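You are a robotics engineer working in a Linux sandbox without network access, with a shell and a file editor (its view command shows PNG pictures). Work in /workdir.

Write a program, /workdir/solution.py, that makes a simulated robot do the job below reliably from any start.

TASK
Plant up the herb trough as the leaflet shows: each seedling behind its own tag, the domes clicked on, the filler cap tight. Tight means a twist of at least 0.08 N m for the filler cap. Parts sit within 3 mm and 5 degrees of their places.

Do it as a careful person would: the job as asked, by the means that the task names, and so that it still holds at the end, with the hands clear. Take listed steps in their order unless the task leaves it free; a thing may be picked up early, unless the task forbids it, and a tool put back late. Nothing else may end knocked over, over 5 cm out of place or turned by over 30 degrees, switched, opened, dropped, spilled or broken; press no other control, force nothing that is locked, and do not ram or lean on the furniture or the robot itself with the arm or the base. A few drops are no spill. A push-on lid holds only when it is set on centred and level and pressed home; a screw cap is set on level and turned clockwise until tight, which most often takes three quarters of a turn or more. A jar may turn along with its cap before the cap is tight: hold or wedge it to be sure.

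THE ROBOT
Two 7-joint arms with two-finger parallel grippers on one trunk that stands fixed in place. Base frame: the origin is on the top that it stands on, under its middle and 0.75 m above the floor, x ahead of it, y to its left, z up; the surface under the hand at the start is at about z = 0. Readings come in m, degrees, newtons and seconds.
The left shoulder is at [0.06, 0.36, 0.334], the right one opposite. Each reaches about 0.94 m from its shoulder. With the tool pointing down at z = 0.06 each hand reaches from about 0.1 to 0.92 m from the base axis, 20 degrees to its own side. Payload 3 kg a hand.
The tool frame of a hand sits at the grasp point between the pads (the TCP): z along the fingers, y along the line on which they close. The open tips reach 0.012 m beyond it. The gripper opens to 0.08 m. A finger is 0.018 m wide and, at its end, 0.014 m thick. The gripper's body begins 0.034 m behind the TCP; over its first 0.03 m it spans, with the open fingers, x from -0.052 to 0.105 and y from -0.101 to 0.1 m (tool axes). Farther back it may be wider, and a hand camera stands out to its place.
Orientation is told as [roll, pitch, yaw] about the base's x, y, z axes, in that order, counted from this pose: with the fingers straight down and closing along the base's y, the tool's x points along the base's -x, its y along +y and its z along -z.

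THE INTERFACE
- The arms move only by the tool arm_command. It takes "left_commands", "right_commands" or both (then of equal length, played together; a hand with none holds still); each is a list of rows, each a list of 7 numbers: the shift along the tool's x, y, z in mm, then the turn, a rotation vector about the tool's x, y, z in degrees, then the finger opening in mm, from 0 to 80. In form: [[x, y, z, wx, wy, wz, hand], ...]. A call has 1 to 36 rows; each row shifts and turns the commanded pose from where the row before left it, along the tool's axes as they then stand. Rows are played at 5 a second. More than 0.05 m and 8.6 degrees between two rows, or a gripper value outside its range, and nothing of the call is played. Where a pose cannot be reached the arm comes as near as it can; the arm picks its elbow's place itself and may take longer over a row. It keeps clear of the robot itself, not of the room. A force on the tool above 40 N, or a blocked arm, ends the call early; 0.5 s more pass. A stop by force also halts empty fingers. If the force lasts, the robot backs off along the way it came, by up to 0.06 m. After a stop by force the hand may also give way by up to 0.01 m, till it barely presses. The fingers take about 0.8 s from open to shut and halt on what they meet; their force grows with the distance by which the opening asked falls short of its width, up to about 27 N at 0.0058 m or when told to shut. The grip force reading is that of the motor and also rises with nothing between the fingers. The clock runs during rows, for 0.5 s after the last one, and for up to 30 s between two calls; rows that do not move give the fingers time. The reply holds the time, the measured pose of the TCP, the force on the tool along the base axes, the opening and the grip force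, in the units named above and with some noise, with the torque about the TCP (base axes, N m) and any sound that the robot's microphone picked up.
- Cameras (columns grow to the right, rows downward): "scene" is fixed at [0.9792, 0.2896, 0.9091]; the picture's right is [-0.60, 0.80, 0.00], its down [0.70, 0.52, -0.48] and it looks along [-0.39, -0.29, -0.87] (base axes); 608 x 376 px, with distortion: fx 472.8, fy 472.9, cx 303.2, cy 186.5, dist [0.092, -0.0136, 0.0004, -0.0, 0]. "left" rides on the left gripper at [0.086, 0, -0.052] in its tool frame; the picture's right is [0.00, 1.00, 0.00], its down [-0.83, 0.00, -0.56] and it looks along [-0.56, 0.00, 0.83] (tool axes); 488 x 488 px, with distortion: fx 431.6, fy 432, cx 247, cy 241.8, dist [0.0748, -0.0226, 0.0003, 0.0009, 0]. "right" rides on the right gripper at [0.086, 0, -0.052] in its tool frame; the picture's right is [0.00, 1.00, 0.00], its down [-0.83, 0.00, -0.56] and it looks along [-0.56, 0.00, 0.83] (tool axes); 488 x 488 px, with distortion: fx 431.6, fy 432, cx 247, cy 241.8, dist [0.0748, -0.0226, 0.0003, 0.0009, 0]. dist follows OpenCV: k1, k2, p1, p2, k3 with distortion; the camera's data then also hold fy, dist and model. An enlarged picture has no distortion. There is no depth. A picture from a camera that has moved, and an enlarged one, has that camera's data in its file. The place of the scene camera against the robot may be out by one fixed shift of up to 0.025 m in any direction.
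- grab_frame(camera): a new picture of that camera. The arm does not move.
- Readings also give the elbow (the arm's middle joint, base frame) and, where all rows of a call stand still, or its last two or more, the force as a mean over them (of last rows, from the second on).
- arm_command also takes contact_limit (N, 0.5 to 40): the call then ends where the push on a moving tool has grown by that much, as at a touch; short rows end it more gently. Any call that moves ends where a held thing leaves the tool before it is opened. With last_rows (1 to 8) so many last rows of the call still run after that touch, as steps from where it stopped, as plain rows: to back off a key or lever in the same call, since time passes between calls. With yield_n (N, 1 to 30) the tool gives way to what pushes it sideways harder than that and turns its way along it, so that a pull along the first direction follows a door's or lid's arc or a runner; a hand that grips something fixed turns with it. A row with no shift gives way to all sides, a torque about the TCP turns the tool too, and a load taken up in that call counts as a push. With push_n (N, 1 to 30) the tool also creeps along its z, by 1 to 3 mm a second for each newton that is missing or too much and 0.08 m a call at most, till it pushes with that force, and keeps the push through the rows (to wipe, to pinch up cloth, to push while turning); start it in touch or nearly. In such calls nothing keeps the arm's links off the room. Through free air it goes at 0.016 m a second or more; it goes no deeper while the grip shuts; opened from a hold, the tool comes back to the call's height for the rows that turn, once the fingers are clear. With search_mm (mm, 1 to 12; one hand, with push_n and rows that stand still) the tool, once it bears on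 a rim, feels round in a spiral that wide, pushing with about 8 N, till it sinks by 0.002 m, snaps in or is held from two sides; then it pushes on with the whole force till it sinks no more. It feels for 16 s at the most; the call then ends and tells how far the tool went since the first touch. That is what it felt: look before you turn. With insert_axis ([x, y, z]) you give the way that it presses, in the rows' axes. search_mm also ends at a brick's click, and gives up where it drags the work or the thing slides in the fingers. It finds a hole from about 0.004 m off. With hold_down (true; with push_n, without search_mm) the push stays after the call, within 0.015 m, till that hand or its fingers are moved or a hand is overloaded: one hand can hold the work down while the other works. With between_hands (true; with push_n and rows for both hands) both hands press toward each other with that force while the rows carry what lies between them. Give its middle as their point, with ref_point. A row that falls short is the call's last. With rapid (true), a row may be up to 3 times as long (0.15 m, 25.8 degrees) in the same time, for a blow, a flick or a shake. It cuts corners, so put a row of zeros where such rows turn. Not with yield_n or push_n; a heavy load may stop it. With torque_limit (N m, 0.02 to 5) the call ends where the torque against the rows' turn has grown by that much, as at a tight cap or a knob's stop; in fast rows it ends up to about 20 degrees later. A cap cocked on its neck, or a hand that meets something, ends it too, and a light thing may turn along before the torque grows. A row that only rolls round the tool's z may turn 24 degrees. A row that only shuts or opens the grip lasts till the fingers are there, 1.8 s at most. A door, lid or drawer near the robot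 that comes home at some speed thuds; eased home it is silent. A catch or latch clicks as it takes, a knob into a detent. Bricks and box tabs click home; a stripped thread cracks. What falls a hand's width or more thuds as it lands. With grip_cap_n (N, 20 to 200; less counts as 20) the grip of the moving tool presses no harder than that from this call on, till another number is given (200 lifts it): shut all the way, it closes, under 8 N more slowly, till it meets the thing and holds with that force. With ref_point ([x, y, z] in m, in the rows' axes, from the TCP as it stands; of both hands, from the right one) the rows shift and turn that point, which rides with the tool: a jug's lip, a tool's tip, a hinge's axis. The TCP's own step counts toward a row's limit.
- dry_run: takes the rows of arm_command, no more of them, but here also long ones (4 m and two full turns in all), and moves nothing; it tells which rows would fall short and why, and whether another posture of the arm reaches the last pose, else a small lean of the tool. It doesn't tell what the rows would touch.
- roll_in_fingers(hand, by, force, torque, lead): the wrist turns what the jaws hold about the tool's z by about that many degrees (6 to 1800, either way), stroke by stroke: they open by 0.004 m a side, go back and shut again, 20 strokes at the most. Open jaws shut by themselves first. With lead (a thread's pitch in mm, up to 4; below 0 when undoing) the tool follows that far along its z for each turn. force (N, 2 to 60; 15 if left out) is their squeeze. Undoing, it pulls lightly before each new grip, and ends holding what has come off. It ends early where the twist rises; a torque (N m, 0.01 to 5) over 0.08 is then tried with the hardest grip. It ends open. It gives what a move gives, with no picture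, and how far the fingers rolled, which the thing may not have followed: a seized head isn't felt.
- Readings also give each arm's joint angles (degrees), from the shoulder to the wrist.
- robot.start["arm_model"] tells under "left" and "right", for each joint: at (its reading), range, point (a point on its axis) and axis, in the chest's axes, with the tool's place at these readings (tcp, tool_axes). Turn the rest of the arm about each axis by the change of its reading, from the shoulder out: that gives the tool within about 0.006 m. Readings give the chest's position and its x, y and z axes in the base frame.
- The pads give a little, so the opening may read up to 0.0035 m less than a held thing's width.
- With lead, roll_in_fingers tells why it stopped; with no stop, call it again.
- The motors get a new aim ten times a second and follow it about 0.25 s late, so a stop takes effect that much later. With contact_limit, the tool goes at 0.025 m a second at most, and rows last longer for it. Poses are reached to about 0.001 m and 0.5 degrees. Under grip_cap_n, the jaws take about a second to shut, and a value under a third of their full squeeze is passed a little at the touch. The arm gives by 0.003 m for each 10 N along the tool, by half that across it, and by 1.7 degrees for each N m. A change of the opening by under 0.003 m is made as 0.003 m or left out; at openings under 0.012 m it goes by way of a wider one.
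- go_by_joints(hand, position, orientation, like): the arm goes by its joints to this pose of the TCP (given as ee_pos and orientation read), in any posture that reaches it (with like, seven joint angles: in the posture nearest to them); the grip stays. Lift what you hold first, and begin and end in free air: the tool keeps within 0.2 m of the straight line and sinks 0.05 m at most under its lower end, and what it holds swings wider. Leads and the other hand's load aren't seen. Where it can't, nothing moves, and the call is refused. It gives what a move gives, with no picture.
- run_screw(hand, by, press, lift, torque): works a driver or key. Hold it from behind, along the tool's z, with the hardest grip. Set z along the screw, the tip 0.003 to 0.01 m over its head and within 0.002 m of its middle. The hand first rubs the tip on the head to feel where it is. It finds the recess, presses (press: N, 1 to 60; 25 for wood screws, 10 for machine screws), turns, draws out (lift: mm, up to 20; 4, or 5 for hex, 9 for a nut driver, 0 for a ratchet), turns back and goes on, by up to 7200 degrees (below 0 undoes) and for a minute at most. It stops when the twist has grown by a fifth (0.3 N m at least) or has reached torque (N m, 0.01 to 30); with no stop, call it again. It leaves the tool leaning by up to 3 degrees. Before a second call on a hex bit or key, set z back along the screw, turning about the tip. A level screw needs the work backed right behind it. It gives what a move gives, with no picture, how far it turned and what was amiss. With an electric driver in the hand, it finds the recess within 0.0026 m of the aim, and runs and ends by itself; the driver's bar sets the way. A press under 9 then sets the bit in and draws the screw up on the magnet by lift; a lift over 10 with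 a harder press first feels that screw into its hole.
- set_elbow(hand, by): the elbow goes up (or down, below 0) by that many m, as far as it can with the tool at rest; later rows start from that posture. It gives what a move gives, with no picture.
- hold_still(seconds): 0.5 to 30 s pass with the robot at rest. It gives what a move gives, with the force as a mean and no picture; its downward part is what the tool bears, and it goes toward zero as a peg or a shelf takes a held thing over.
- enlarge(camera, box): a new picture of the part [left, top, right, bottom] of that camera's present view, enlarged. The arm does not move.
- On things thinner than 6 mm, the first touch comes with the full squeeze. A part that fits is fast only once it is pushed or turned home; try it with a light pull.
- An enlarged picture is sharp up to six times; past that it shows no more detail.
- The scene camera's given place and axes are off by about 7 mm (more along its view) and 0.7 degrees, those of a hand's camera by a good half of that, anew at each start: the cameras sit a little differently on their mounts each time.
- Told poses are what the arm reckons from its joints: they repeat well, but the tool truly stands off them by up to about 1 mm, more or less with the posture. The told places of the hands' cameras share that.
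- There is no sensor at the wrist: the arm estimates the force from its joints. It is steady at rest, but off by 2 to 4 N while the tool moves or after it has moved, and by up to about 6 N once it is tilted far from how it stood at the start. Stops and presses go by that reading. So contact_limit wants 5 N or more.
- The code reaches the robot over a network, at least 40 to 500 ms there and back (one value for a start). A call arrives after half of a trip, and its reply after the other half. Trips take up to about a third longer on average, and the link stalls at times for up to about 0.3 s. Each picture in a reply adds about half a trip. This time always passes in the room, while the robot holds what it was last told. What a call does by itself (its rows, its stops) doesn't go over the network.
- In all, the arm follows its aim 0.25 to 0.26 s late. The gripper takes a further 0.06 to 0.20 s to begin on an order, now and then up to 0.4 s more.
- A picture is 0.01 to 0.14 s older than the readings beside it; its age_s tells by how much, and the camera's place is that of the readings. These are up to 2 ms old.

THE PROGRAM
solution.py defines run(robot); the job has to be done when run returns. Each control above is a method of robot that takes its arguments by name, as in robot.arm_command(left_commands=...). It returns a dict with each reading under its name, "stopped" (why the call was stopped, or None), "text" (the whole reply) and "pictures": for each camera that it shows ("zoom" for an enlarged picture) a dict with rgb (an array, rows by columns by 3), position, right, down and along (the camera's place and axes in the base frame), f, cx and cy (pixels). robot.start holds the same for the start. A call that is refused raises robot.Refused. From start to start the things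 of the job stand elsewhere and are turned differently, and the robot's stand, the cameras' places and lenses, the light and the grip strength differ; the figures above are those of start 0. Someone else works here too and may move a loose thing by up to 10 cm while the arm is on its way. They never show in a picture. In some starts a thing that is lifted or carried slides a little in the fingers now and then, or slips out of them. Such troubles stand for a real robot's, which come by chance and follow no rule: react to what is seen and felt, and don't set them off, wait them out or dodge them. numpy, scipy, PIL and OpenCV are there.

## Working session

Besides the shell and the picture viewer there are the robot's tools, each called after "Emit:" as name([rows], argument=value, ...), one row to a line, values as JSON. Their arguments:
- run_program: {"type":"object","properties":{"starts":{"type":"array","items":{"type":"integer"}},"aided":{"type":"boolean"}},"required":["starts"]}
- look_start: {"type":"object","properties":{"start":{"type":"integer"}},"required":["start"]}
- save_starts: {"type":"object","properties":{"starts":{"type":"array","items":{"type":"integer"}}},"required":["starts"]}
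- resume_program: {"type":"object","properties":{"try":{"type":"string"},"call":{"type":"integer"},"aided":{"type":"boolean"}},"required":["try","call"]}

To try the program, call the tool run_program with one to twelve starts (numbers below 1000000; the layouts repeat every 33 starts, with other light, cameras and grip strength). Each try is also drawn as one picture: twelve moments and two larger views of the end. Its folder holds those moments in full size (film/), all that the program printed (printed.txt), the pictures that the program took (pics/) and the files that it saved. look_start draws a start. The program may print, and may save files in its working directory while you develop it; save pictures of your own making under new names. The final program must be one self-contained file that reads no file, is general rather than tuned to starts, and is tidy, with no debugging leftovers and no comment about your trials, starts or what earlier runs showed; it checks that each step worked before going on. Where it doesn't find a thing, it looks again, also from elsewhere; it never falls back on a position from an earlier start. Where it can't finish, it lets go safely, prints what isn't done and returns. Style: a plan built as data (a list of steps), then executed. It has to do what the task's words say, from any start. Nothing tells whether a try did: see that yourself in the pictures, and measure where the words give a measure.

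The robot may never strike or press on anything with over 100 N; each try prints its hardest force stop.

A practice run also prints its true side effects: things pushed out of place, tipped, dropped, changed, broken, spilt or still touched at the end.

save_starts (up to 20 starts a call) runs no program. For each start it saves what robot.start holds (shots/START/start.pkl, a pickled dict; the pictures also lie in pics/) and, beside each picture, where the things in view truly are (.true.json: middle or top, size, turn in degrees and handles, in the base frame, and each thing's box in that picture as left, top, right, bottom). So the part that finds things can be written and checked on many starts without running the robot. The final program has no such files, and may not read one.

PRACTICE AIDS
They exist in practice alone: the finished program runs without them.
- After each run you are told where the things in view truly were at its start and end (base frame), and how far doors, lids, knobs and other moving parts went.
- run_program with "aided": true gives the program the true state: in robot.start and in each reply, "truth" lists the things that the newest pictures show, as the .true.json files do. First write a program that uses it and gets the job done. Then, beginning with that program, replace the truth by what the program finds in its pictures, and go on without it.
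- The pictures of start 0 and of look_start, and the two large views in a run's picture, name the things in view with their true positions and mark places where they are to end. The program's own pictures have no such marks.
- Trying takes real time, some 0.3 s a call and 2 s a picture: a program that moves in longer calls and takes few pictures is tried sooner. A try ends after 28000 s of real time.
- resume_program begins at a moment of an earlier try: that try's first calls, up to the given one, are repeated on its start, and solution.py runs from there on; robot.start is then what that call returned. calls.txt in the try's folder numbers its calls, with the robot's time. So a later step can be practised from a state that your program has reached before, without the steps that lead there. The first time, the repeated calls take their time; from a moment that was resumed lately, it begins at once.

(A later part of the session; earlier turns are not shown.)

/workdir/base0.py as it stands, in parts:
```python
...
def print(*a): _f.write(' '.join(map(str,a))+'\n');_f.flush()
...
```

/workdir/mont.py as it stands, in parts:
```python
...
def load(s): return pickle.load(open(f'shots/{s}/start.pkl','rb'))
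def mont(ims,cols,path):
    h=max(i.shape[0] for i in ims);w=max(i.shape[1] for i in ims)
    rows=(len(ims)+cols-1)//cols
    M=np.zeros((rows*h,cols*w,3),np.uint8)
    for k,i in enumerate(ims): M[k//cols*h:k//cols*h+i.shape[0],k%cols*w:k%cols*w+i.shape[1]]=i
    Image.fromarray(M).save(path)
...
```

Emit:
run_program(starts=[0,2,9,13,21,22,28,5], aided=true)

```text
start 0: the program ran to its end; ended at 70 s after 43 calls; force stops 0; side effects: none; picture: runs/011_start0/film.png
truly, at the start (base frame, m): herb trough middle [0.539, -0.067, 0.031], turned 71.0 degrees; pot deck middle [0.489, -0.516, 0.023], turned -174.0 degrees; wick pot middle [0.653, -0.286, 0.032], turned -9.0 degrees; basil seedling middle [0.562, 0.247, 0.036], turned 86.0 degrees; basil tag middle [0.648, 0.326, 0.025], turned 86.0 degrees; wick pot middle [0.522, -0.346, 0.032], turned 83.0 degrees; chive seedling middle [0.568, 0.332, 0.038], turned 86.0 degrees; chive tag middle [0.636, 0.156, 0.025], turned 86.0 degrees; red kale seedling middle [0.556, 0.162, 0.035], turned 86.0 degrees; red kale tag middle [0.642, 0.241, 0.025], turned 86.0 degrees; filler cap middle [0.53, -0.277, 0.013], turned 83.0 degrees; clear dome middle [0.44, 0.157, 0.034], turned 160.0 degrees; clear dome middle [0.467, 0.254, 0.047], turned 86.0 degrees; clear dome middle [0.474, 0.339, 0.047], turned 86.0 degrees; parts tray middle [0.552, 0.248, 0.012], turned 86.0 degrees; parts tray middle [0.517, -0.382, 0.007], turned 83.0 degrees
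truly, at the end (base frame, m): herb trough middle [0.539, -0.067, 0.031], turned 71.0 degrees; pot deck middle [0.489, -0.516, 0.023], turned -174.0 degrees; wick pot middle [0.653, -0.286, 0.032], turned -9.0 degrees; basil seedling middle [0.562, 0.247, 0.036], turned 86.0 degrees; basil tag middle [0.648, 0.326, 0.025], turned 86.0 degrees; wick pot middle [0.522, -0.346, 0.032], turned 83.0 degrees; chive seedling middle [0.568, 0.332, 0.038], turned 86.0 degrees; chive tag middle [0.636, 0.156, 0.025], turned 86.0 degrees; wick pot middle [0.356, -0.349, 0.027], turned 21.0 degrees; red kale seedling middle [0.556, 0.162, 0.035], turned 86.0 degrees; red kale tag middle [0.642, 0.241, 0.025], turned 86.0 degrees; filler cap middle [0.53, -0.277, 0.013], turned 83.0 degrees; clear dome middle [0.44, 0.157, 0.034], turned 160.0 degrees; clear dome middle [0.467, 0.254, 0.047], turned 86.0 degrees; clear dome middle [0.474, 0.339, 0.047], turned 86.0 degrees; orange walking shorts middle [0.31, 0.623, 0.028], its own corners (two of the hem, then the upper outer ends) [[0.274, 0.648, 0.001], [0.276, 0.554, 0.001], [0.261, 0.542, 0.044], [0.247, 0.669, 0.011]], the middle of its top edge [0.295, 0.541, 0.051], 22% lying open

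start 2: the program ran to its end; ended at 76 s after 43 calls; force stops 0; side effects: none; picture: runs/011_start2/film.png
truly, at the start (base frame, m): herb trough middle [0.494, -0.006, 0.031], turned 97.0 degrees; pot deck middle [0.473, -0.361, 0.024], turned -83.0 degrees; wick pot middle [0.68, -0.277, 0.032], turned -96.0 degrees; basil seedling middle [0.498, 0.3, 0.036], turned 93.0 degrees; basil tag middle [0.574, 0.388, 0.025], turned 93.0 degrees; wick pot middle [0.567, -0.268, 0.032], turned 97.0 degrees; chive seedling middle [0.494, 0.384, 0.038], turned 93.0 degrees; chive tag middle [0.582, 0.218, 0.025], turned 93.0 degrees; wick pot middle [0.372, -0.133, 0.027], turned -108.0 degrees; red kale seedling middle [0.502, 0.215, 0.035], turned 93.0 degrees; red kale tag middle [0.578, 0.303, 0.025], turned 93.0 degrees; filler cap middle [0.558, -0.199, 0.013], turned 97.0 degrees; clear dome middle [0.407, 0.21, 0.047], turned 93.0 degrees; clear dome middle [0.403, 0.295, 0.047], turned 93.0 degrees; clear dome middle [0.4, 0.38, 0.047], turned 93.0 degrees; parts tray middle [0.488, 0.299, 0.012], turned 93.0 degrees
truly, at the end (base frame, m): herb trough middle [0.494, -0.006, 0.031], turned 97.0 degrees; pot deck middle [0.473, -0.361, 0.024], turned -83.0 degrees; wick pot middle [0.68, -0.277, 0.032], turned -96.0 degrees; basil seedling middle [0.498, 0.3, 0.036], turned 93.0 degrees; basil tag middle [0.574, 0.388, 0.025], turned 93.0 degrees; wick pot middle [0.567, -0.268, 0.032], turned 97.0 degrees; chive seedling middle [0.494, 0.384, 0.038], turned 93.0 degrees; chive tag middle [0.582, 0.218, 0.025], turned 93.0 degrees; wick pot middle [0.372, -0.133, 0.027], turned -108.0 degrees; red kale seedling middle [0.502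, 0.215, 0.035], turned 93.0 degrees; red kale tag middle [0.578, 0.303, 0.025], turned 93.0 degrees; filler cap middle [0.558, -0.199, 0.013], turned 97.0 degrees; clear dome middle [0.407, 0.21, 0.047], turned 93.0 degrees; clear dome middle [0.403, 0.295, 0.047], turned 93.0 degrees; clear dome middle [0.4, 0.38, 0.047], turned 93.0 degrees; folded shorts middle [0.435, 0.703, 0.024], turned 98.0 degrees

start 9: the program ran to its end; ended at 90 s after 43 calls; force stops 0; side effects: none; picture: runs/011_start9/film.png
truly, at the start (base frame, m): herb trough middle [0.514, -0.024, 0.031], turned 96.0 degrees; pot deck middle [0.57, -0.474, 0.021], turned 2.0 degrees; wick pot middle [0.482, -0.378, 0.032], turned -89.0 degrees; basil seedling middle [0.52, 0.309, 0.036], turned 97.0 degrees; basil tag middle [0.59, 0.403, 0.025], turned 97.0 degrees; wick pot middle [0.522, -0.294, 0.032], turned 93.0 degrees; chive seedling middle [0.529, 0.384, 0.038], turned -114.0 degrees; chive tag middle [0.61, 0.234, 0.025], turned 97.0 degrees; wick pot middle [0.404, -0.301, 0.032], turned 76.0 degrees; red kale seedling middle [0.53, 0.224, 0.035], turned 97.0 degrees; red kale tag middle [0.6, 0.318, 0.025], turned 97.0 degrees; filler cap middle [0.519, -0.225, 0.013], turned 93.0 degrees; clear dome middle [0.436, 0.213, 0.047], turned 97.0 degrees; clear dome middle [0.426, 0.298, 0.047], turned 97.0 degrees; clear dome middle [0.403, 0.369, 0.033], turned -129.0 degrees; folded shorts middle [0.509, 0.696, 0.024], turned 92.0 degrees
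truly, at the end (base frame, m): herb trough middle [0.514, -0.024, 0.031], turned 96.0 degrees; pot deck middle [0.57, -0.474, 0.021], turned 2.0 degrees; wick pot middle [0.482, -0.378, 0.032], turned -89.0 degrees; basil seedling middle [0.52, 0.309, 0.036], turned 97.0 degrees; basil tag middle [0.59, 0.403, 0.025], turned 97.0 degrees; wick pot middle [0.522, -0.294, 0.032], turned 93.0 degrees; chive seedling middle [0.529, 0.384, 0.038], turned -114.0 degrees; chive tag middle [0.61, 0.234, 0.025], turned 97.0 degrees; wick pot middle [0.404, -0.301, 0.032], turned 76.0 degrees; red kale seedling middle [0.53, 0.224, 0.035], turned 97.0 degrees; red kale tag middle [0.6, 0.318, 0.025], turned 97.0 degrees; filler cap middle [0.519, -0.225, 0.013], turned 93.0 degrees; clear dome middle [0.436, 0.213, 0.047], turned 97.0 degrees; clear dome middle [0.426, 0.298, 0.047], turned 97.0 degrees; clear dome middle [0.403, 0.369, 0.033], turned -129.0 degrees; folded shorts middle [0.509, 0.696, 0.024], turned 92.0 degrees

start 13: the program ran to its end; ended at 72 s after 43 calls; force stops 0; side effects: none; picture: runs/011_start13/film.png
truly, at the start (base frame, m): herb trough middle [0.551, -0.233, 0.031], turned 99.0 degrees; pot deck middle [0.54, -0.651, 0.025], turned -179.0 degrees; wick pot middle [0.665, -0.444, 0.032], turned 135.0 degrees; basil seedling middle [0.563, 0.082, 0.036], turned 88.0 degrees; basil tag middle [0.647, 0.163, 0.025], turned 88.0 degrees; wick pot middle [0.554, -0.509, 0.032], turned 88.0 degrees; chive seedling middle [0.567, 0.167, 0.038], turned 88.0 degrees; chive tag middle [0.639, -0.006, 0.025], turned 88.0 degrees; wick pot middle [0.438, -0.478, 0.032], turned 129.0 degrees; red kale seedling middle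 [0.559, -0.003, 0.035], turned 88.0 degrees; red kale tag middle [0.643, 0.078, 0.025], turned 88.0 degrees; filler cap middle [0.556, -0.44, 0.013], turned 88.0 degrees; clear dome middle [0.464, 0.001, 0.047], turned 88.0 degrees; clear dome middle [0.468, 0.086, 0.047], turned 88.0 degrees; clear dome middle [0.472, 0.171, 0.047], turned 88.0 degrees; parts tray middle [0.553, 0.082, 0.012], turned 88.0 degrees
truly, at the end (base frame, m): herb trough middle [0.551, -0.233, 0.031], turned 99.0 degrees; pot deck middle [0.54, -0.651, 0.025], turned -179.0 degrees; wick pot middle [0.665, -0.444, 0.032], turned 135.0 degrees; basil seedling middle [0.563, 0.082, 0.036], turned 88.0 degrees; basil tag middle [0.647, 0.163, 0.025], turned 88.0 degrees; wick pot middle [0.554, -0.509, 0.032], turned 88.0 degrees; chive seedling middle [0.567, 0.167, 0.038], turned 88.0 degrees; chive tag middle [0.639, -0.006, 0.025], turned 88.0 degrees; wick pot middle [0.438, -0.478, 0.032], turned 129.0 degrees; red kale seedling middle [0.559, -0.003, 0.035], turned 88.0 degrees; red kale tag middle [0.643, 0.078, 0.025], turned 88.0 degrees; filler cap middle [0.556, -0.44, 0.013], turned 88.0 degrees; clear dome middle [0.464, 0.001, 0.047], turned 88.0 degrees; clear dome middle [0.468, 0.086, 0.047], turned 88.0 degrees; clear dome middle [0.472, 0.171, 0.047], turned 88.0 degrees; folded shorts middle [0.566, 0.474, 0.024], turned 89.0 degrees

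start 21: the program ran to its end; ended at 77 s after 43 calls; force stops 0; side effects: none; picture: runs/011_start21/film.png
truly, at the start (base frame, m): herb trough middle [0.513, -0.085, 0.031], turned 96.0 degrees; pot deck middle [0.46, -0.515, 0.024], turned 18.0 degrees; wick pot middle [0.651, -0.139, 0.027], turned -59.0 degrees; basil seedling middle [0.551, 0.232, 0.036], turned 90.0 degrees; basil tag middle [0.63, 0.317, 0.025], turned 90.0 degrees; wick pot middle [0.491, -0.355, 0.032], turned 84.0 degrees; chive seedling middle [0.55, 0.317, 0.038], turned 90.0 degrees; chive tag middle [0.631, 0.147, 0.025], turned 90.0 degrees; wick pot middle [0.209, -0.361, 0.027], turned 148.0 degrees; red kale seedling middle [0.551, 0.147, 0.035], turned 90.0 degrees; red kale tag middle [0.631, 0.232, 0.025], turned 90.0 degrees; filler cap middle [0.499, -0.287, 0.013], turned 84.0 degrees; clear dome middle [0.456, 0.146, 0.047], turned 90.0 degrees; clear dome middle [0.456, 0.231, 0.047], turned 90.0 degrees; clear dome middle [0.455, 0.316, 0.047], turned 90.0 degrees; parts tray middle [0.541, 0.232, 0.012], turned 90.0 degrees
truly, at the end (base frame, m): herb trough middle [0.513, -0.085, 0.031], turned 96.0 degrees; pot deck middle [0.46, -0.515, 0.024], turned 18.0 degrees; wick pot middle [0.651, -0.139, 0.027], turned -59.0 degrees; basil seedling middle [0.551, 0.232, 0.036], turned 90.0 degrees; basil tag middle [0.63, 0.317, 0.025], turned 90.0 degrees; wick pot middle [0.491, -0.355, 0.032], turned 84.0 degrees; chive seedling middle [0.55, 0.317, 0.038], turned 90.0 degrees; chive tag middle [0.631, 0.147, 0.025], turned 90.0 degrees; wick pot middle [0.209, -0.361, 0.027], turned 148.0 degrees; red kale seedling middle [0.551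, 0.147, 0.035], turned 90.0 degrees; red kale tag middle [0.631, 0.232, 0.025], turned 90.0 degrees; filler cap middle [0.499, -0.287, 0.013], turned 84.0 degrees; clear dome middle [0.456, 0.146, 0.047], turned 90.0 degrees; clear dome middle [0.456, 0.231, 0.047], turned 90.0 degrees; clear dome middle [0.455, 0.316, 0.047], turned 90.0 degrees; orange walking shorts middle [0.309, 0.612, 0.028], its own corners (two of the hem, then the upper outer ends) [[0.275, 0.639, 0.001], [0.273, 0.544, 0.001], [0.257, 0.533, 0.044], [0.248, 0.661, 0.011]], the middle of its top edge [0.291, 0.53, 0.051], 22% lying open

start 22: the program ran to its end; ended at 92 s after 43 calls; force stops 0; side effects: none; picture: runs/011_start22/film.png
truly, at the start (base frame, m): herb trough middle [0.525, -0.154, 0.031], turned 91.0 degrees; pot deck middle [0.409, -0.526, 0.025], turned -3.0 degrees; wick pot middle [0.638, -0.408, 0.032], turned 32.0 degrees; basil seedling middle [0.564, 0.151, 0.036], turned 91.0 degrees; basil tag middle [0.642, 0.238, 0.025], turned 91.0 degrees; wick pot middle [0.518, -0.436, 0.032], turned 84.0 degrees; chive seedling middle [0.549, 0.25, 0.038], turned 105.0 degrees; chive tag middle [0.646, 0.068, 0.025], turned 91.0 degrees; red kale seedling middle [0.566, 0.066, 0.035], turned 91.0 degrees; red kale tag middle [0.644, 0.153, 0.025], turned 91.0 degrees; filler cap middle [0.532, -0.359, 0.013], turned -117.0 degrees; clear dome middle [0.477, 0.051, 0.034], turned 166.0 degrees; clear dome middle [0.469, 0.149, 0.047], turned 91.0 degrees; clear dome middle [0.474, 0.251, 0.034], turned -9.0 degrees; parts tray middle [0.554, 0.151, 0.012], turned 91.0 degrees; folded shorts middle [0.569, 0.563, 0.024], turned 88.0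 degrees
truly, at the end (base frame, m): herb trough middle [0.525, -0.154, 0.031], turned 91.0 degrees; pot deck middle [0.409, -0.526, 0.025], turned -3.0 degrees; wick pot middle [0.638, -0.408, 0.032], turned 32.0 degrees; basil seedling middle [0.564, 0.151, 0.036], turned 91.0 degrees; basil tag middle [0.642, 0.238, 0.025], turned 91.0 degrees; wick pot middle [0.518, -0.436, 0.032], turned 84.0 degrees; chive seedling middle [0.549, 0.25, 0.038], turned 105.0 degrees; chive tag middle [0.646, 0.068, 0.025], turned 91.0 degrees; wick pot middle [0.433, -0.398, 0.032], turned -104.0 degrees; red kale seedling middle [0.566, 0.066, 0.035], turned 91.0 degrees; red kale tag middle [0.644, 0.153, 0.025], turned 91.0 degrees; filler cap middle [0.532, -0.359, 0.013], turned -117.0 degrees; clear dome middle [0.477, 0.051, 0.034], turned 166.0 degrees; clear dome middle [0.469, 0.149, 0.047], turned 91.0 degrees; clear dome middle [0.474, 0.251, 0.034], turned -9.0 degrees; folded shorts middle [0.569, 0.563, 0.024], turned 88.0 degrees

start 28: the program ran to its end; ended at 73 s after 43 calls; force stops 0; side effects: none; picture: runs/011_start28/film.png
truly, at the start (base frame, m): herb trough middle [0.539, -0.024, 0.031], turned 86.0 degrees; pot deck middle [0.618, -0.435, 0.025], turned 179.0 degrees; wick pot middle [0.667, -0.125, 0.027], turned -63.0 degrees; basil seedling middle [0.527, 0.311, 0.036], turned 91.0 degrees; basil tag middle [0.605, 0.398, 0.025], turned 91.0 degrees; wick pot middle [0.56, -0.292, 0.032], turned 92.0 degrees; chive seedling middle [0.525, 0.396, 0.038], turned 91.0 degrees; chive tag middle [0.609, 0.228, 0.025], turned 91.0 degrees; wick pot middle [0.471, -0.295, 0.032], turned 92.0 degrees; red kale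 seedling middle [0.529, 0.226, 0.035], turned 91.0 degrees; red kale tag middle [0.607, 0.313, 0.025], turned 91.0 degrees; filler cap middle [0.558, -0.223, 0.013], turned 92.0 degrees; clear dome middle [0.416, 0.224, 0.034], turned 64.0 degrees; clear dome middle [0.432, 0.309, 0.047], turned 91.0 degrees; clear dome middle [0.418, 0.384, 0.034], turned -115.0 degrees; parts tray middle [0.517, 0.311, 0.012], turned 91.0 degrees
truly, at the end (base frame, m): herb trough middle [0.539, -0.024, 0.031], turned 86.0 degrees; pot deck middle [0.618, -0.435, 0.025], turned 179.0 degrees; wick pot middle [0.667, -0.125, 0.027], turned -63.0 degrees; basil seedling middle [0.527, 0.311, 0.036], turned 91.0 degrees; wick pot middle [0.56, -0.292, 0.032], turned 92.0 degrees; chive seedling middle [0.525, 0.396, 0.038], turned 91.0 degrees; chive tag middle [0.609, 0.228, 0.025], turned 91.0 degrees; wick pot middle [0.471, -0.295, 0.032], turned 92.0 degrees; red kale seedling middle [0.529, 0.226, 0.035], turned 91.0 degrees; red kale tag middle [0.607, 0.313, 0.025], turned 91.0 degrees; filler cap middle [0.558, -0.223, 0.013], turned 92.0 degrees; clear dome middle [0.416, 0.224, 0.034], turned 64.0 degrees; clear dome middle [0.432, 0.309, 0.047], turned 91.0 degrees; clear dome middle [0.418, 0.384, 0.034], turned -115.0 degrees; parts tray middle [0.517, 0.311, 0.012], turned 91.0 degrees; folded shorts middle [0.523, 0.696, 0.024], turned 92.0 degrees

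start 5: the program ran to its end; ended at 85 s after 43 calls; force stops 0; side effects: none; picture: runs/011_start5/film.png
truly, at the start (base frame, m): herb trough middle [0.551, -0.099, 0.031], turned 73.0 degrees; pot deck middle [0.459, -0.488, 0.025], turned -15.0 degrees; wick pot middle [0.663, -0.43, 0.032], turned 74.0 degrees; basil seedling middle [0.562, 0.221, 0.036], turned 99.0 degrees; basil tag middle [0.628, 0.318, 0.025], turned 99.0 degrees; wick pot middle [0.556, -0.371, 0.032], turned 88.0 degrees; chive seedling middle [0.549, 0.305, 0.038], turned 99.0 degrees; chive tag middle [0.655, 0.15, 0.025], turned 99.0 degrees; wick pot middle [0.469, -0.347, 0.032], turned 127.0 degrees; red kale seedling middle [0.576, 0.137, 0.035], turned 99.0 degrees; red kale tag middle [0.641, 0.234, 0.025], turned 99.0 degrees; filler cap middle [0.559, -0.302, 0.013], turned 88.0 degrees; clear dome middle [0.482, 0.122, 0.047], turned 99.0 degrees; clear dome middle [0.469, 0.206, 0.047], turned 99.0 degrees; clear dome middle [0.474, 0.301, 0.034], turned -18.0 degrees; parts tray middle [0.552, 0.22, 0.012], turned 99.0 degrees
truly, at the end (base frame, m): herb trough middle [0.551, -0.099, 0.031], turned 73.0 degrees; pot deck middle [0.459, -0.488, 0.025], turned -15.0 degrees; wick pot middle [0.663, -0.43, 0.032], turned 74.0 degrees; basil seedling middle [0.562, 0.221, 0.036], turned 99.0 degrees; basil tag middle [0.628, 0.318, 0.025], turned 99.0 degrees; wick pot middle [0.556, -0.371, 0.032], turned 88.0 degrees; chive seedling middle [0.549, 0.305, 0.038], turned 99.0 degrees; chive tag middle [0.655, 0.15, 0.025], turned 99.0 degrees; wick pot middle [0.469, -0.347, 0.032], turned 127.0 degrees; red kale seedling middle [0.576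, 0.137, 0.035], turned 99.0 degrees; red kale tag middle [0.641, 0.234, 0.025], turned 99.0 degrees; filler cap middle [0.559, -0.302, 0.013], turned 88.0 degrees; clear dome middle [0.482, 0.122, 0.047], turned 99.0 degrees; clear dome middle [0.469, 0.206, 0.047], turned 99.0 degrees; clear dome middle [0.474, 0.301, 0.034], turned -18.0 degrees; folded shorts middle [0.544, 0.613, 0.024], turned 92.0 degrees
```

```bash
cd /workdir && ls && cat src/a_head.py
```

```text
base0.py
data
dev_collect.py
m1.py
m2.py
m3.py
meas.py
ml.py
mont.py
pics
runs
shots
solution.py
src
start0
tab.py
v
"""Plants up the herb trough: deck, filler cap, pots, seedlings, tags, domes.

Lengths are in mm, angles in degrees, poses are 4 x 4 matrices in the base frame.
Things are found by colour and located by fitting their edges in the hand cameras' pictures.
"""
import itertools
from dataclasses import dataclass, field

import cv2
import numpy as np
from scipy.ndimage import gaussian_filter1d
from scipy.optimize import least_squares
from scipy.spatial import ConvexHull
from scipy.spatial.transform import Rotation


class Trouble(Exception):
    """A step did not go as it should."""


# ---------------------------------------------------------------- geometry

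inv = np.linalg.inv
norm = np.linalg.norm
DOWN = np.diag([-1.0, 1.0, -1.0, 1.0])


def shift(x=0.0, y=0.0, z=0.0):
    pose = np.eye(4)
    pose[:3, 3] = x, y, z
    return pose


def turn(x=0.0, y=0.0, z=0.0):
    pose = np.eye(4)
    pose[:3, :3] = cv2.Rodrigues(np.radians([float(x), float(y), float(z)]))[0]
    return pose


def turn_of(pose):
    return Rotation.from_matrix(pose[:3, :3]).as_rotvec(degrees=True)


def carry(pose, points):
    return np.asarray(points, float) @ pose[:3, :3].T + pose[:3, 3]


def nudged(pose, step):
    """The pose shifted by step[:3] and turned about its own origin by step[3:]."""
    result = turn(*step[3:]) @ pose
    result[:3, 3] = pose[:3, 3] + step[:3]
    return result


def at_height(pose, z):
    return shift(z=z - pose[2, 3]) @ pose


def wrapped(angle):
    return (angle + 180.0) % 360.0 - 180.0


def heading(vector):
    return float(np.degrees(np.arctan2(vector[1], vector[0])))


def tilt_of(pose):
    return float(np.degrees(np.arccos(np.clip(pose[2, 2], -1, 1))))


def lean_and_yaw(pose):
    """Splits an orientation into a yaw and the lean (a rotation vector) that follows it."""
    axis = np.array([-pose[1, 2], pose[0, 2] + 1e-12, 0.0])
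    lean = axis / norm(axis) * tilt_of(pose)
    return lean, heading((turn(*-lean) @ pose)[:, 0])


def yaw_of(pose):
    return lean_and_yaw(pose)[1]


def upright(pose):
    return shift(*pose[:3, 3]) @ turn(z=yaw_of(pose))


def apart(a, b):
    """Distance between two poses as seen from above."""
    return float(norm(a[:2, 3] - b[:2, 3]))


def ring(radius, z, x=0.0, y=0.0, count=36):
    angles = np.linspace(0, 2 * np.pi, count, endpoint=False)
    return np.c_[x + radius * np.cos(angles), y + radius * np.sin(angles), np.full(count, z)]


def lathe(*profile, x=0.0, y=0.0):
    return np.vstack([ring(radius, z, x, y, 48) for radius, z in profile])


def box(xs, ys, zs):
    return np.array(list(itertools.product(xs, ys, zs)), float)


def frame(x, y, half_x, half_y, z):
    return np.array([[x - half_x, y - half_y, z], [x + half_x, y - half_y, z],
                     [x + half_x, y + half_y, z], [x - half_x, y + half_y, z]], float)


def span(low, high, step):
    return np.linspace(low, high, int(np.ceil((high - low) / step)) + 1)
```

```bash
cd /workdir && cat src/d_arm.py && cat dev_collect.py && cat mont.py tab.py && cat runs/011_start0/log.txt | tail -40
```

```text
# ---------------------------------------------------------------- arms

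WRIST_MIDDLE = {"left": -45.0, "right": 45.0}
WRIST_SWING = 150.0
STRETCH = (225.0, 712.0)
GIVE = 0.4  # mm that the arm gives for each newton along the tool


def camera_pose(picture):
    pose = shift(*(1000 * np.asarray(picture["position"])))
    axes = np.column_stack([picture["right"], picture["down"], picture["along"]])
    pose[:3, :3] = Rotation.from_matrix(axes).as_matrix()
    return pose


class Arm:
    """One arm with its gripper and camera."""

    def __init__(self, robot, side):
        self.robot, self.side = robot, side
        self.read(robot.start)
        self.opening = 80.0
        self.shoulder = 1000 * np.add(robot.start["chest position"],
                                      robot.start["arm_model"][side]["point"][0])
        self.mount = inv(self.pose) @ camera_pose(robot.start["pictures"][side])
        self.trim = np.eye(4)  # how the camera truly sits against its told place
        self.calibrated = False

    def read(self, reply):
        roll, pitch, yaw = reply[self.side + "_orientation"]
        self.pose = (shift(*(1000 * np.array(reply[self.side + "_ee_pos"])))
                     @ turn(z=yaw) @ turn(y=pitch) @ turn(x=roll) @ DOWN)
        self.force = np.array(reply[self.side + "_contact_force"])
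        self.width = 1000 * reply[self.side + "_grip_width"]
        self.squeeze = reply[self.side + "_grip_force"]
        self.stopped = reply["stopped"] or ""
        self.text = reply["text"]

    def wrist_turn(self, pose):
        """Roughly how far the last joint stands from the middle of its range."""
        azimuth = heading(pose[:3, 3] - self.shoulder)
        return wrapped(yaw_of(pose @ DOWN) - azimuth - WRIST_MIDDLE[self.side])

    def stretch(self, pose):
        """Distance from the shoulder to the wrist."""
        to_shoulder = self.shoulder - carry(pose, [0, 0, -207])
        along = to_shoulder @ pose[:3, 2]
        return float(np.hypot(along, norm(to_shoulder - along * pose[:3, 2]) - 88))

    def reaches(self, pose):
        return (STRETCH[0] < self.stretch(pose) < STRETCH[1]
                and abs(self.wrist_turn(pose)) < WRIST_SWING)

    def between(self, start, goal, step, ease=True):
        """Poses on the way to the goal, turning the way round that the wrist allows."""
        leans = [lean_and_yaw(pose @ DOWN)[0] for pose in (start, goal)]
        yaws = [self.wrist_turn(pose) + heading(pose[:3, 3] - self.shoulder)
                + WRIST_MIDDLE[self.side] for pose in (start, goal)]
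        way = goal[:3, 3] - start[:3, 3]
        angle = abs(yaws[1] - yaws[0]) + norm(leans[1] - leans[0])
        rows = max(norm(way) / step, angle / 8.0, 1e-3)
        shares = np.linspace(0, 1, int(np.ceil(rows * (np.pi / 2 if ease else 1))) + 1)[1:]
        if ease:
            shares = (1 - np.cos(np.pi * shares)) / 2
        return [shift(*(start[:3, 3] + s * way)) @ turn(*(leans[0] + s * (leans[1] - leans[0])))
                @ turn(z=yaws[0] + s * (yaws[1] - yaws[0])) @ DOWN for s in shares]

    def path(self, goals, step, ease=True):
        poses = [self.pose]
        for goal in goals:
            poses += self.between(poses[-1], goal, step, ease)
        return poses

    def rows(self, poses):
        steps = [inv(a) @ b for a, b in zip(poses, poses[1:])]
        return [[*map(float, s[:3, 3]), *map(float, turn_of(s)), self.opening] for s in steps]

    def still(self, count):
        return [[0.0] * 6 + [self.opening]] * count

    def play(self, rows, **options):
        for first in range(0, len(rows), 36):
            commands = {self.side + "_commands": rows[first:first + 36]}
            self.read(self.robot.arm_command(**commands, **options))
            if self.stopped:
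                break

    def can_follow(self, *goals):
        poses = self.path(goals, 45.0, ease=False)
        kept = np.unique(np.linspace(0, len(poses) - 1, 37).round().astype(int))
        rows = self.rows([poses[i] for i in kept])
        return self.robot.dry_run(**{self.side + "_commands": rows})["text"]

    def move(self, *goals, step=45.0):
        """Moves through free air."""
        self.play(self.rows(self.path(goals, step)) + self.still(1))

    def grip(self, opening):
        self.opening = float(opening)
        self.play(self.still(2))


import pickle
_f=open('log.txt','w')
def print(*a): _f.write(' '.join(map(str,a))+'\n');_f.flush()
def tool(x,y,z,yaw=0,pitch=0): return shift(x,y,z)@turn(z=yaw)@turn(y=pitch)@DOWN
def run(robot):
    A={s:Arm(robot,s) for s in('left','right')};log=[];seen={}
    def snap(a,tag):
        r=robot.grab_frame(camera=a.side)
        for t in r['truth']: seen[(t['name'],tuple(np.round(np.array(t['centre'][:2])*50)))]=t
        log.append(dict(tag=tag,side=a.side,pic=r['pictures'][a.side],pose=a.pose,width=a.width,truth=r['truth']))
        print(tag,a.pose[:3,3],[l for l in a.text.split('\n') if 'reach' in l or 'stop' in l])
    def look(a,x,y,z,yaw=0):
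        cam=shift(x,y,z)@turn(z=yaw)@np.array([[0,1,0,0],[1,0,0,0],[0,0,-1,0],[0,0,0,1.]])
        a.move(cam@inv(a.mount));snap(a,'survey')
    def T(n): return [(np.array(t['centre'])*1000,t) for t in seen.values() if n in t['name'] and 'leaflet' not in t['name']]
    L,R=A['left'],A['right']
    try:
        look(R,480,-150,480);look(R,480,-500,480);look(R,390,-360,450)
        look(L,480,230,480)
        for c,t in T('seedling')[:2]: L.move(tool(c[0],c[1],130,-60));snap(L,t['name'])
        for c,t in T('tag')[:2]: L.move(tool(c[0],c[1],125,t['yaw']-180));snap(L,t['name'])
        for c,t in sorted(T('dome'),key=lambda q:-q[1]['tilt'])[:2]: L.move(tool(c[0],c[1],160,-20));snap(L,t['name'])
        L.move(tool(450,480,350))
        c,t=T('deck')[0]
        for yaw in(-80,10,100): R.move(tool(c[0],c[1],270,yaw,15)@shift(-60));snap(R,'deck')
        c,t=T('trough')[0]
        for yaw in(180,0): R.move(tool(c[0],c[1],300,yaw,0)@shift(-60));snap(R,'trough')
        c,t=T('cap')[0];R.move(tool(c[0],c[1],110,90));snap(R,'cap')
        for c,t in [q for q in T('wick') if q[0][0]>400][:2]: R.move(tool(c[0],c[1],130,50));snap(R,'pot')
        R.move(tool(400,-560,350))
        print(R.can_follow(tool(400,-360,100)));print(R.can_follow(tool(250,-360,60)));print(R.can_follow(tool(900,-360,60)))
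        p=robot.start['pictures']['scene'];d=np.array([0.29,c[1]/1000*0+T('trough')[0][0][1]/1000,0.12])-p['position'];z=d@p['along']
        u,v,h=p['cx']+p['f']*d@p['right']/z,p['cy']+p['f']*d@p['down']/z,p['f']*.17/z
        log.append(dict(tag='leaflet',pic=robot.enlarge(camera='scene',box=[int(max(0,u-h)),int(max(0,v-h)),int(u+h),int(v+h)])['pictures']['zoom']))
    finally: pickle.dump(log,open('log.pkl','wb'))
import sys,pickle,numpy as np,cv2
from PIL import Image
def load(s): return pickle.load(open(f'shots/{s}/start.pkl','rb'))
def mont(ims,cols,path):
    h=max(i.shape[0] for i in ims);w=max(i.shape[1] for i in ims)
    rows=(len(ims)+cols-1)//cols
    M=np.zeros((rows*h,cols*w,3),np.uint8)
    for k,i in enumerate(ims): M[k//cols*h:k//cols*h+i.shape[0],k%cols*w:k%cols*w+i.shape[1]]=i
    Image.fromarray(M).save(path)
if __name__=='__main__':
  for a in range(0,20,9):
    ims=[]
    for s in range(a,min(a+9,20)):
        im=load(s)['pictures']['scene']['rgb'].copy()
        cv2.putText(im,str(s),(5,25),0,0.8,(255,255,0),2); ims.append(im)
    mont(ims,3,f'v/m{a}.png')
import json,collections
T={}
for s in range(33):
    th={}
    for c in ['scene','left','right']:
        for t in json.load(open(f'shots/{s}/pics/000_{c}.true.json'))['things']:
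            th[(t['name'],tuple(t['centre']))]=t
    T[s]=list(th.values())
if __name__=='__main__':
  names=collections.Counter(t['name'] for s in T for t in T[s]); print(names)
  print(set(k for s in T for t in T[s] for k in t))
  for n in ['herb trough','pot deck','wick pot','filler cap','clear dome']:
    print(n)
    for s in T:
        print(s,' | '.join(f"{int(t['centre'][0]*1000)},{int(t['centre'][1]*1000)},{int(t['centre'][2]*1000)} y{t['yaw']:.0f}"+(f" t{t['tilt']}" if t['tilt'] else '') for t in T[s] if t['name']==n))
survey [ 521.4 -149.2  388.9] []
survey [ 522.6 -498.9  387.9] []
survey [ 431.  -359.   358.3] []
survey [522.4 229.6 389.8] []
basil seedling [561.1 247.6 129.3] []
chive seedling [568.4 331.4 130.3] []
basil tag [647.8 325.9 125.8] []
chive tag [635.3 156.  123.9] []
clear dome [440.1 157.5 160.4] []
clear dome [467.8 253.2 160.1] []
deck [ 499.4 -573.2  254.6] []
deck [ 545.7 -505.6  254.3] []
deck [ 479.5 -459.1  254.8] []
trough [477.4 -67.1 298. ] []
trough [598.  -66.1 299.8] []
cap [ 530.2 -277.   109.4] []
pot [ 652.1 -286.   130. ] []
pot [ 521.7 -345.4  130.1] []
every row is in reach
right hand would fall short: row 6, 7, 8, 9 (row 6: joint 2, 4 at its end (1 is at the shoulder); short by 0.01 m and 0.0 degrees; no clear posture reaches the last pose from here; it does with the tool turned by [0.0, 15.0, 0.0] degrees about the base axes)
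right hand would fall short: row 14 (row 14: the arm is stretched; short by 0.042 m and 0.0 degrees; no clear posture reaches the last pose from here)
```

```bash
cd /workdir && cat > show.py <<'E'
import sys,pickle,numpy as np,cv2
from mont import mont
def L(s,r='011'): return pickle.load(open(f'runs/{r}_start{s}/log.pkl','rb'))
if __name__=='__main__':
    log=L(sys.argv[1])
    ims=[]
    for k,e in enumerate(log):
        im=cv2.resize(e['pic']['rgb'],(380,380),interpolation=cv2.INTER_AREA)
        cv2.putText(im,f"{k} {e['tag']}",(4,16),0,0.5,(255,255,0),1);ims.append(im)
    mont(ims,5,'v/a.png')
E
python show.py 0; python - <<'E'
from show import *
ims=[cv2.resize(L(s)[-1]['pic']['rgb'],(470,470)) for s in (0,2,5,9,13,21,22,28)]
mont(ims,4,'v/b.png')
e=L(0)[0]
print({k:(v if k!='rgb' else v.shape) for k,v in e['pic'].items()})
print(e['truth'][:3])
e=L(0)[-1]
print({k:(v if k!='rgb' else v.shape) for k,v in e['pic'].items()})
E
```

```text
{'position': array([ 0.4798, -0.1499,  0.4802]), 'right': array([ 3.7e-03,  1.0e+00, -6.0e-04]), 'down': array([ 1.0e+00, -3.7e-03,  6.0e-04]), 'along': array([ 6.e-04, -6.e-04, -1.e+00]), 'f': 431.6, 'cx': 247.0, 'cy': 241.8, 'fy': 432.0, 'dist': array([ 0.0748, -0.0226,  0.0003,  0.0009,  0.    ]), 'model': 'radial', 'age_s': 0.043, 'rgb': (488, 488, 3)}
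[{'name': 'herb trough', 'centre': [0.539, -0.067, 0.031], 'size': [0.276, 0.108, 0.062], 'yaw': 71.0, 'tilt': 0, 'foot_top_z': [0.0, 0.062]}, {'name': 'pot deck', 'centre': [0.489, -0.516, 0.023], 'size': [0.264, 0.096, 0.022], 'yaw': -174.0, 'tilt': 9, 'foot_top_z': [0.0, 0.046]}, {'name': 'wick pot', 'centre': [0.653, -0.286, 0.032], 'size': [0.057, 0.057, 0.053], 'yaw': -9.0, 'tilt': 0, 'foot_top_z': [0.005, 0.058]}]
{'position': array([0.9792, 0.2896, 0.9091]), 'right': array([-0.5973,  0.8021,  0.    ]), 'down': array([ 0.7017,  0.5225, -0.4844]), 'along': array([-0.3885, -0.2893, -0.8748]), 'f': 1353.3, 'cx': 147.0, 'cy': 526.7, 'age_s': 0.048, 'rgb': (378, 608, 3)}
```

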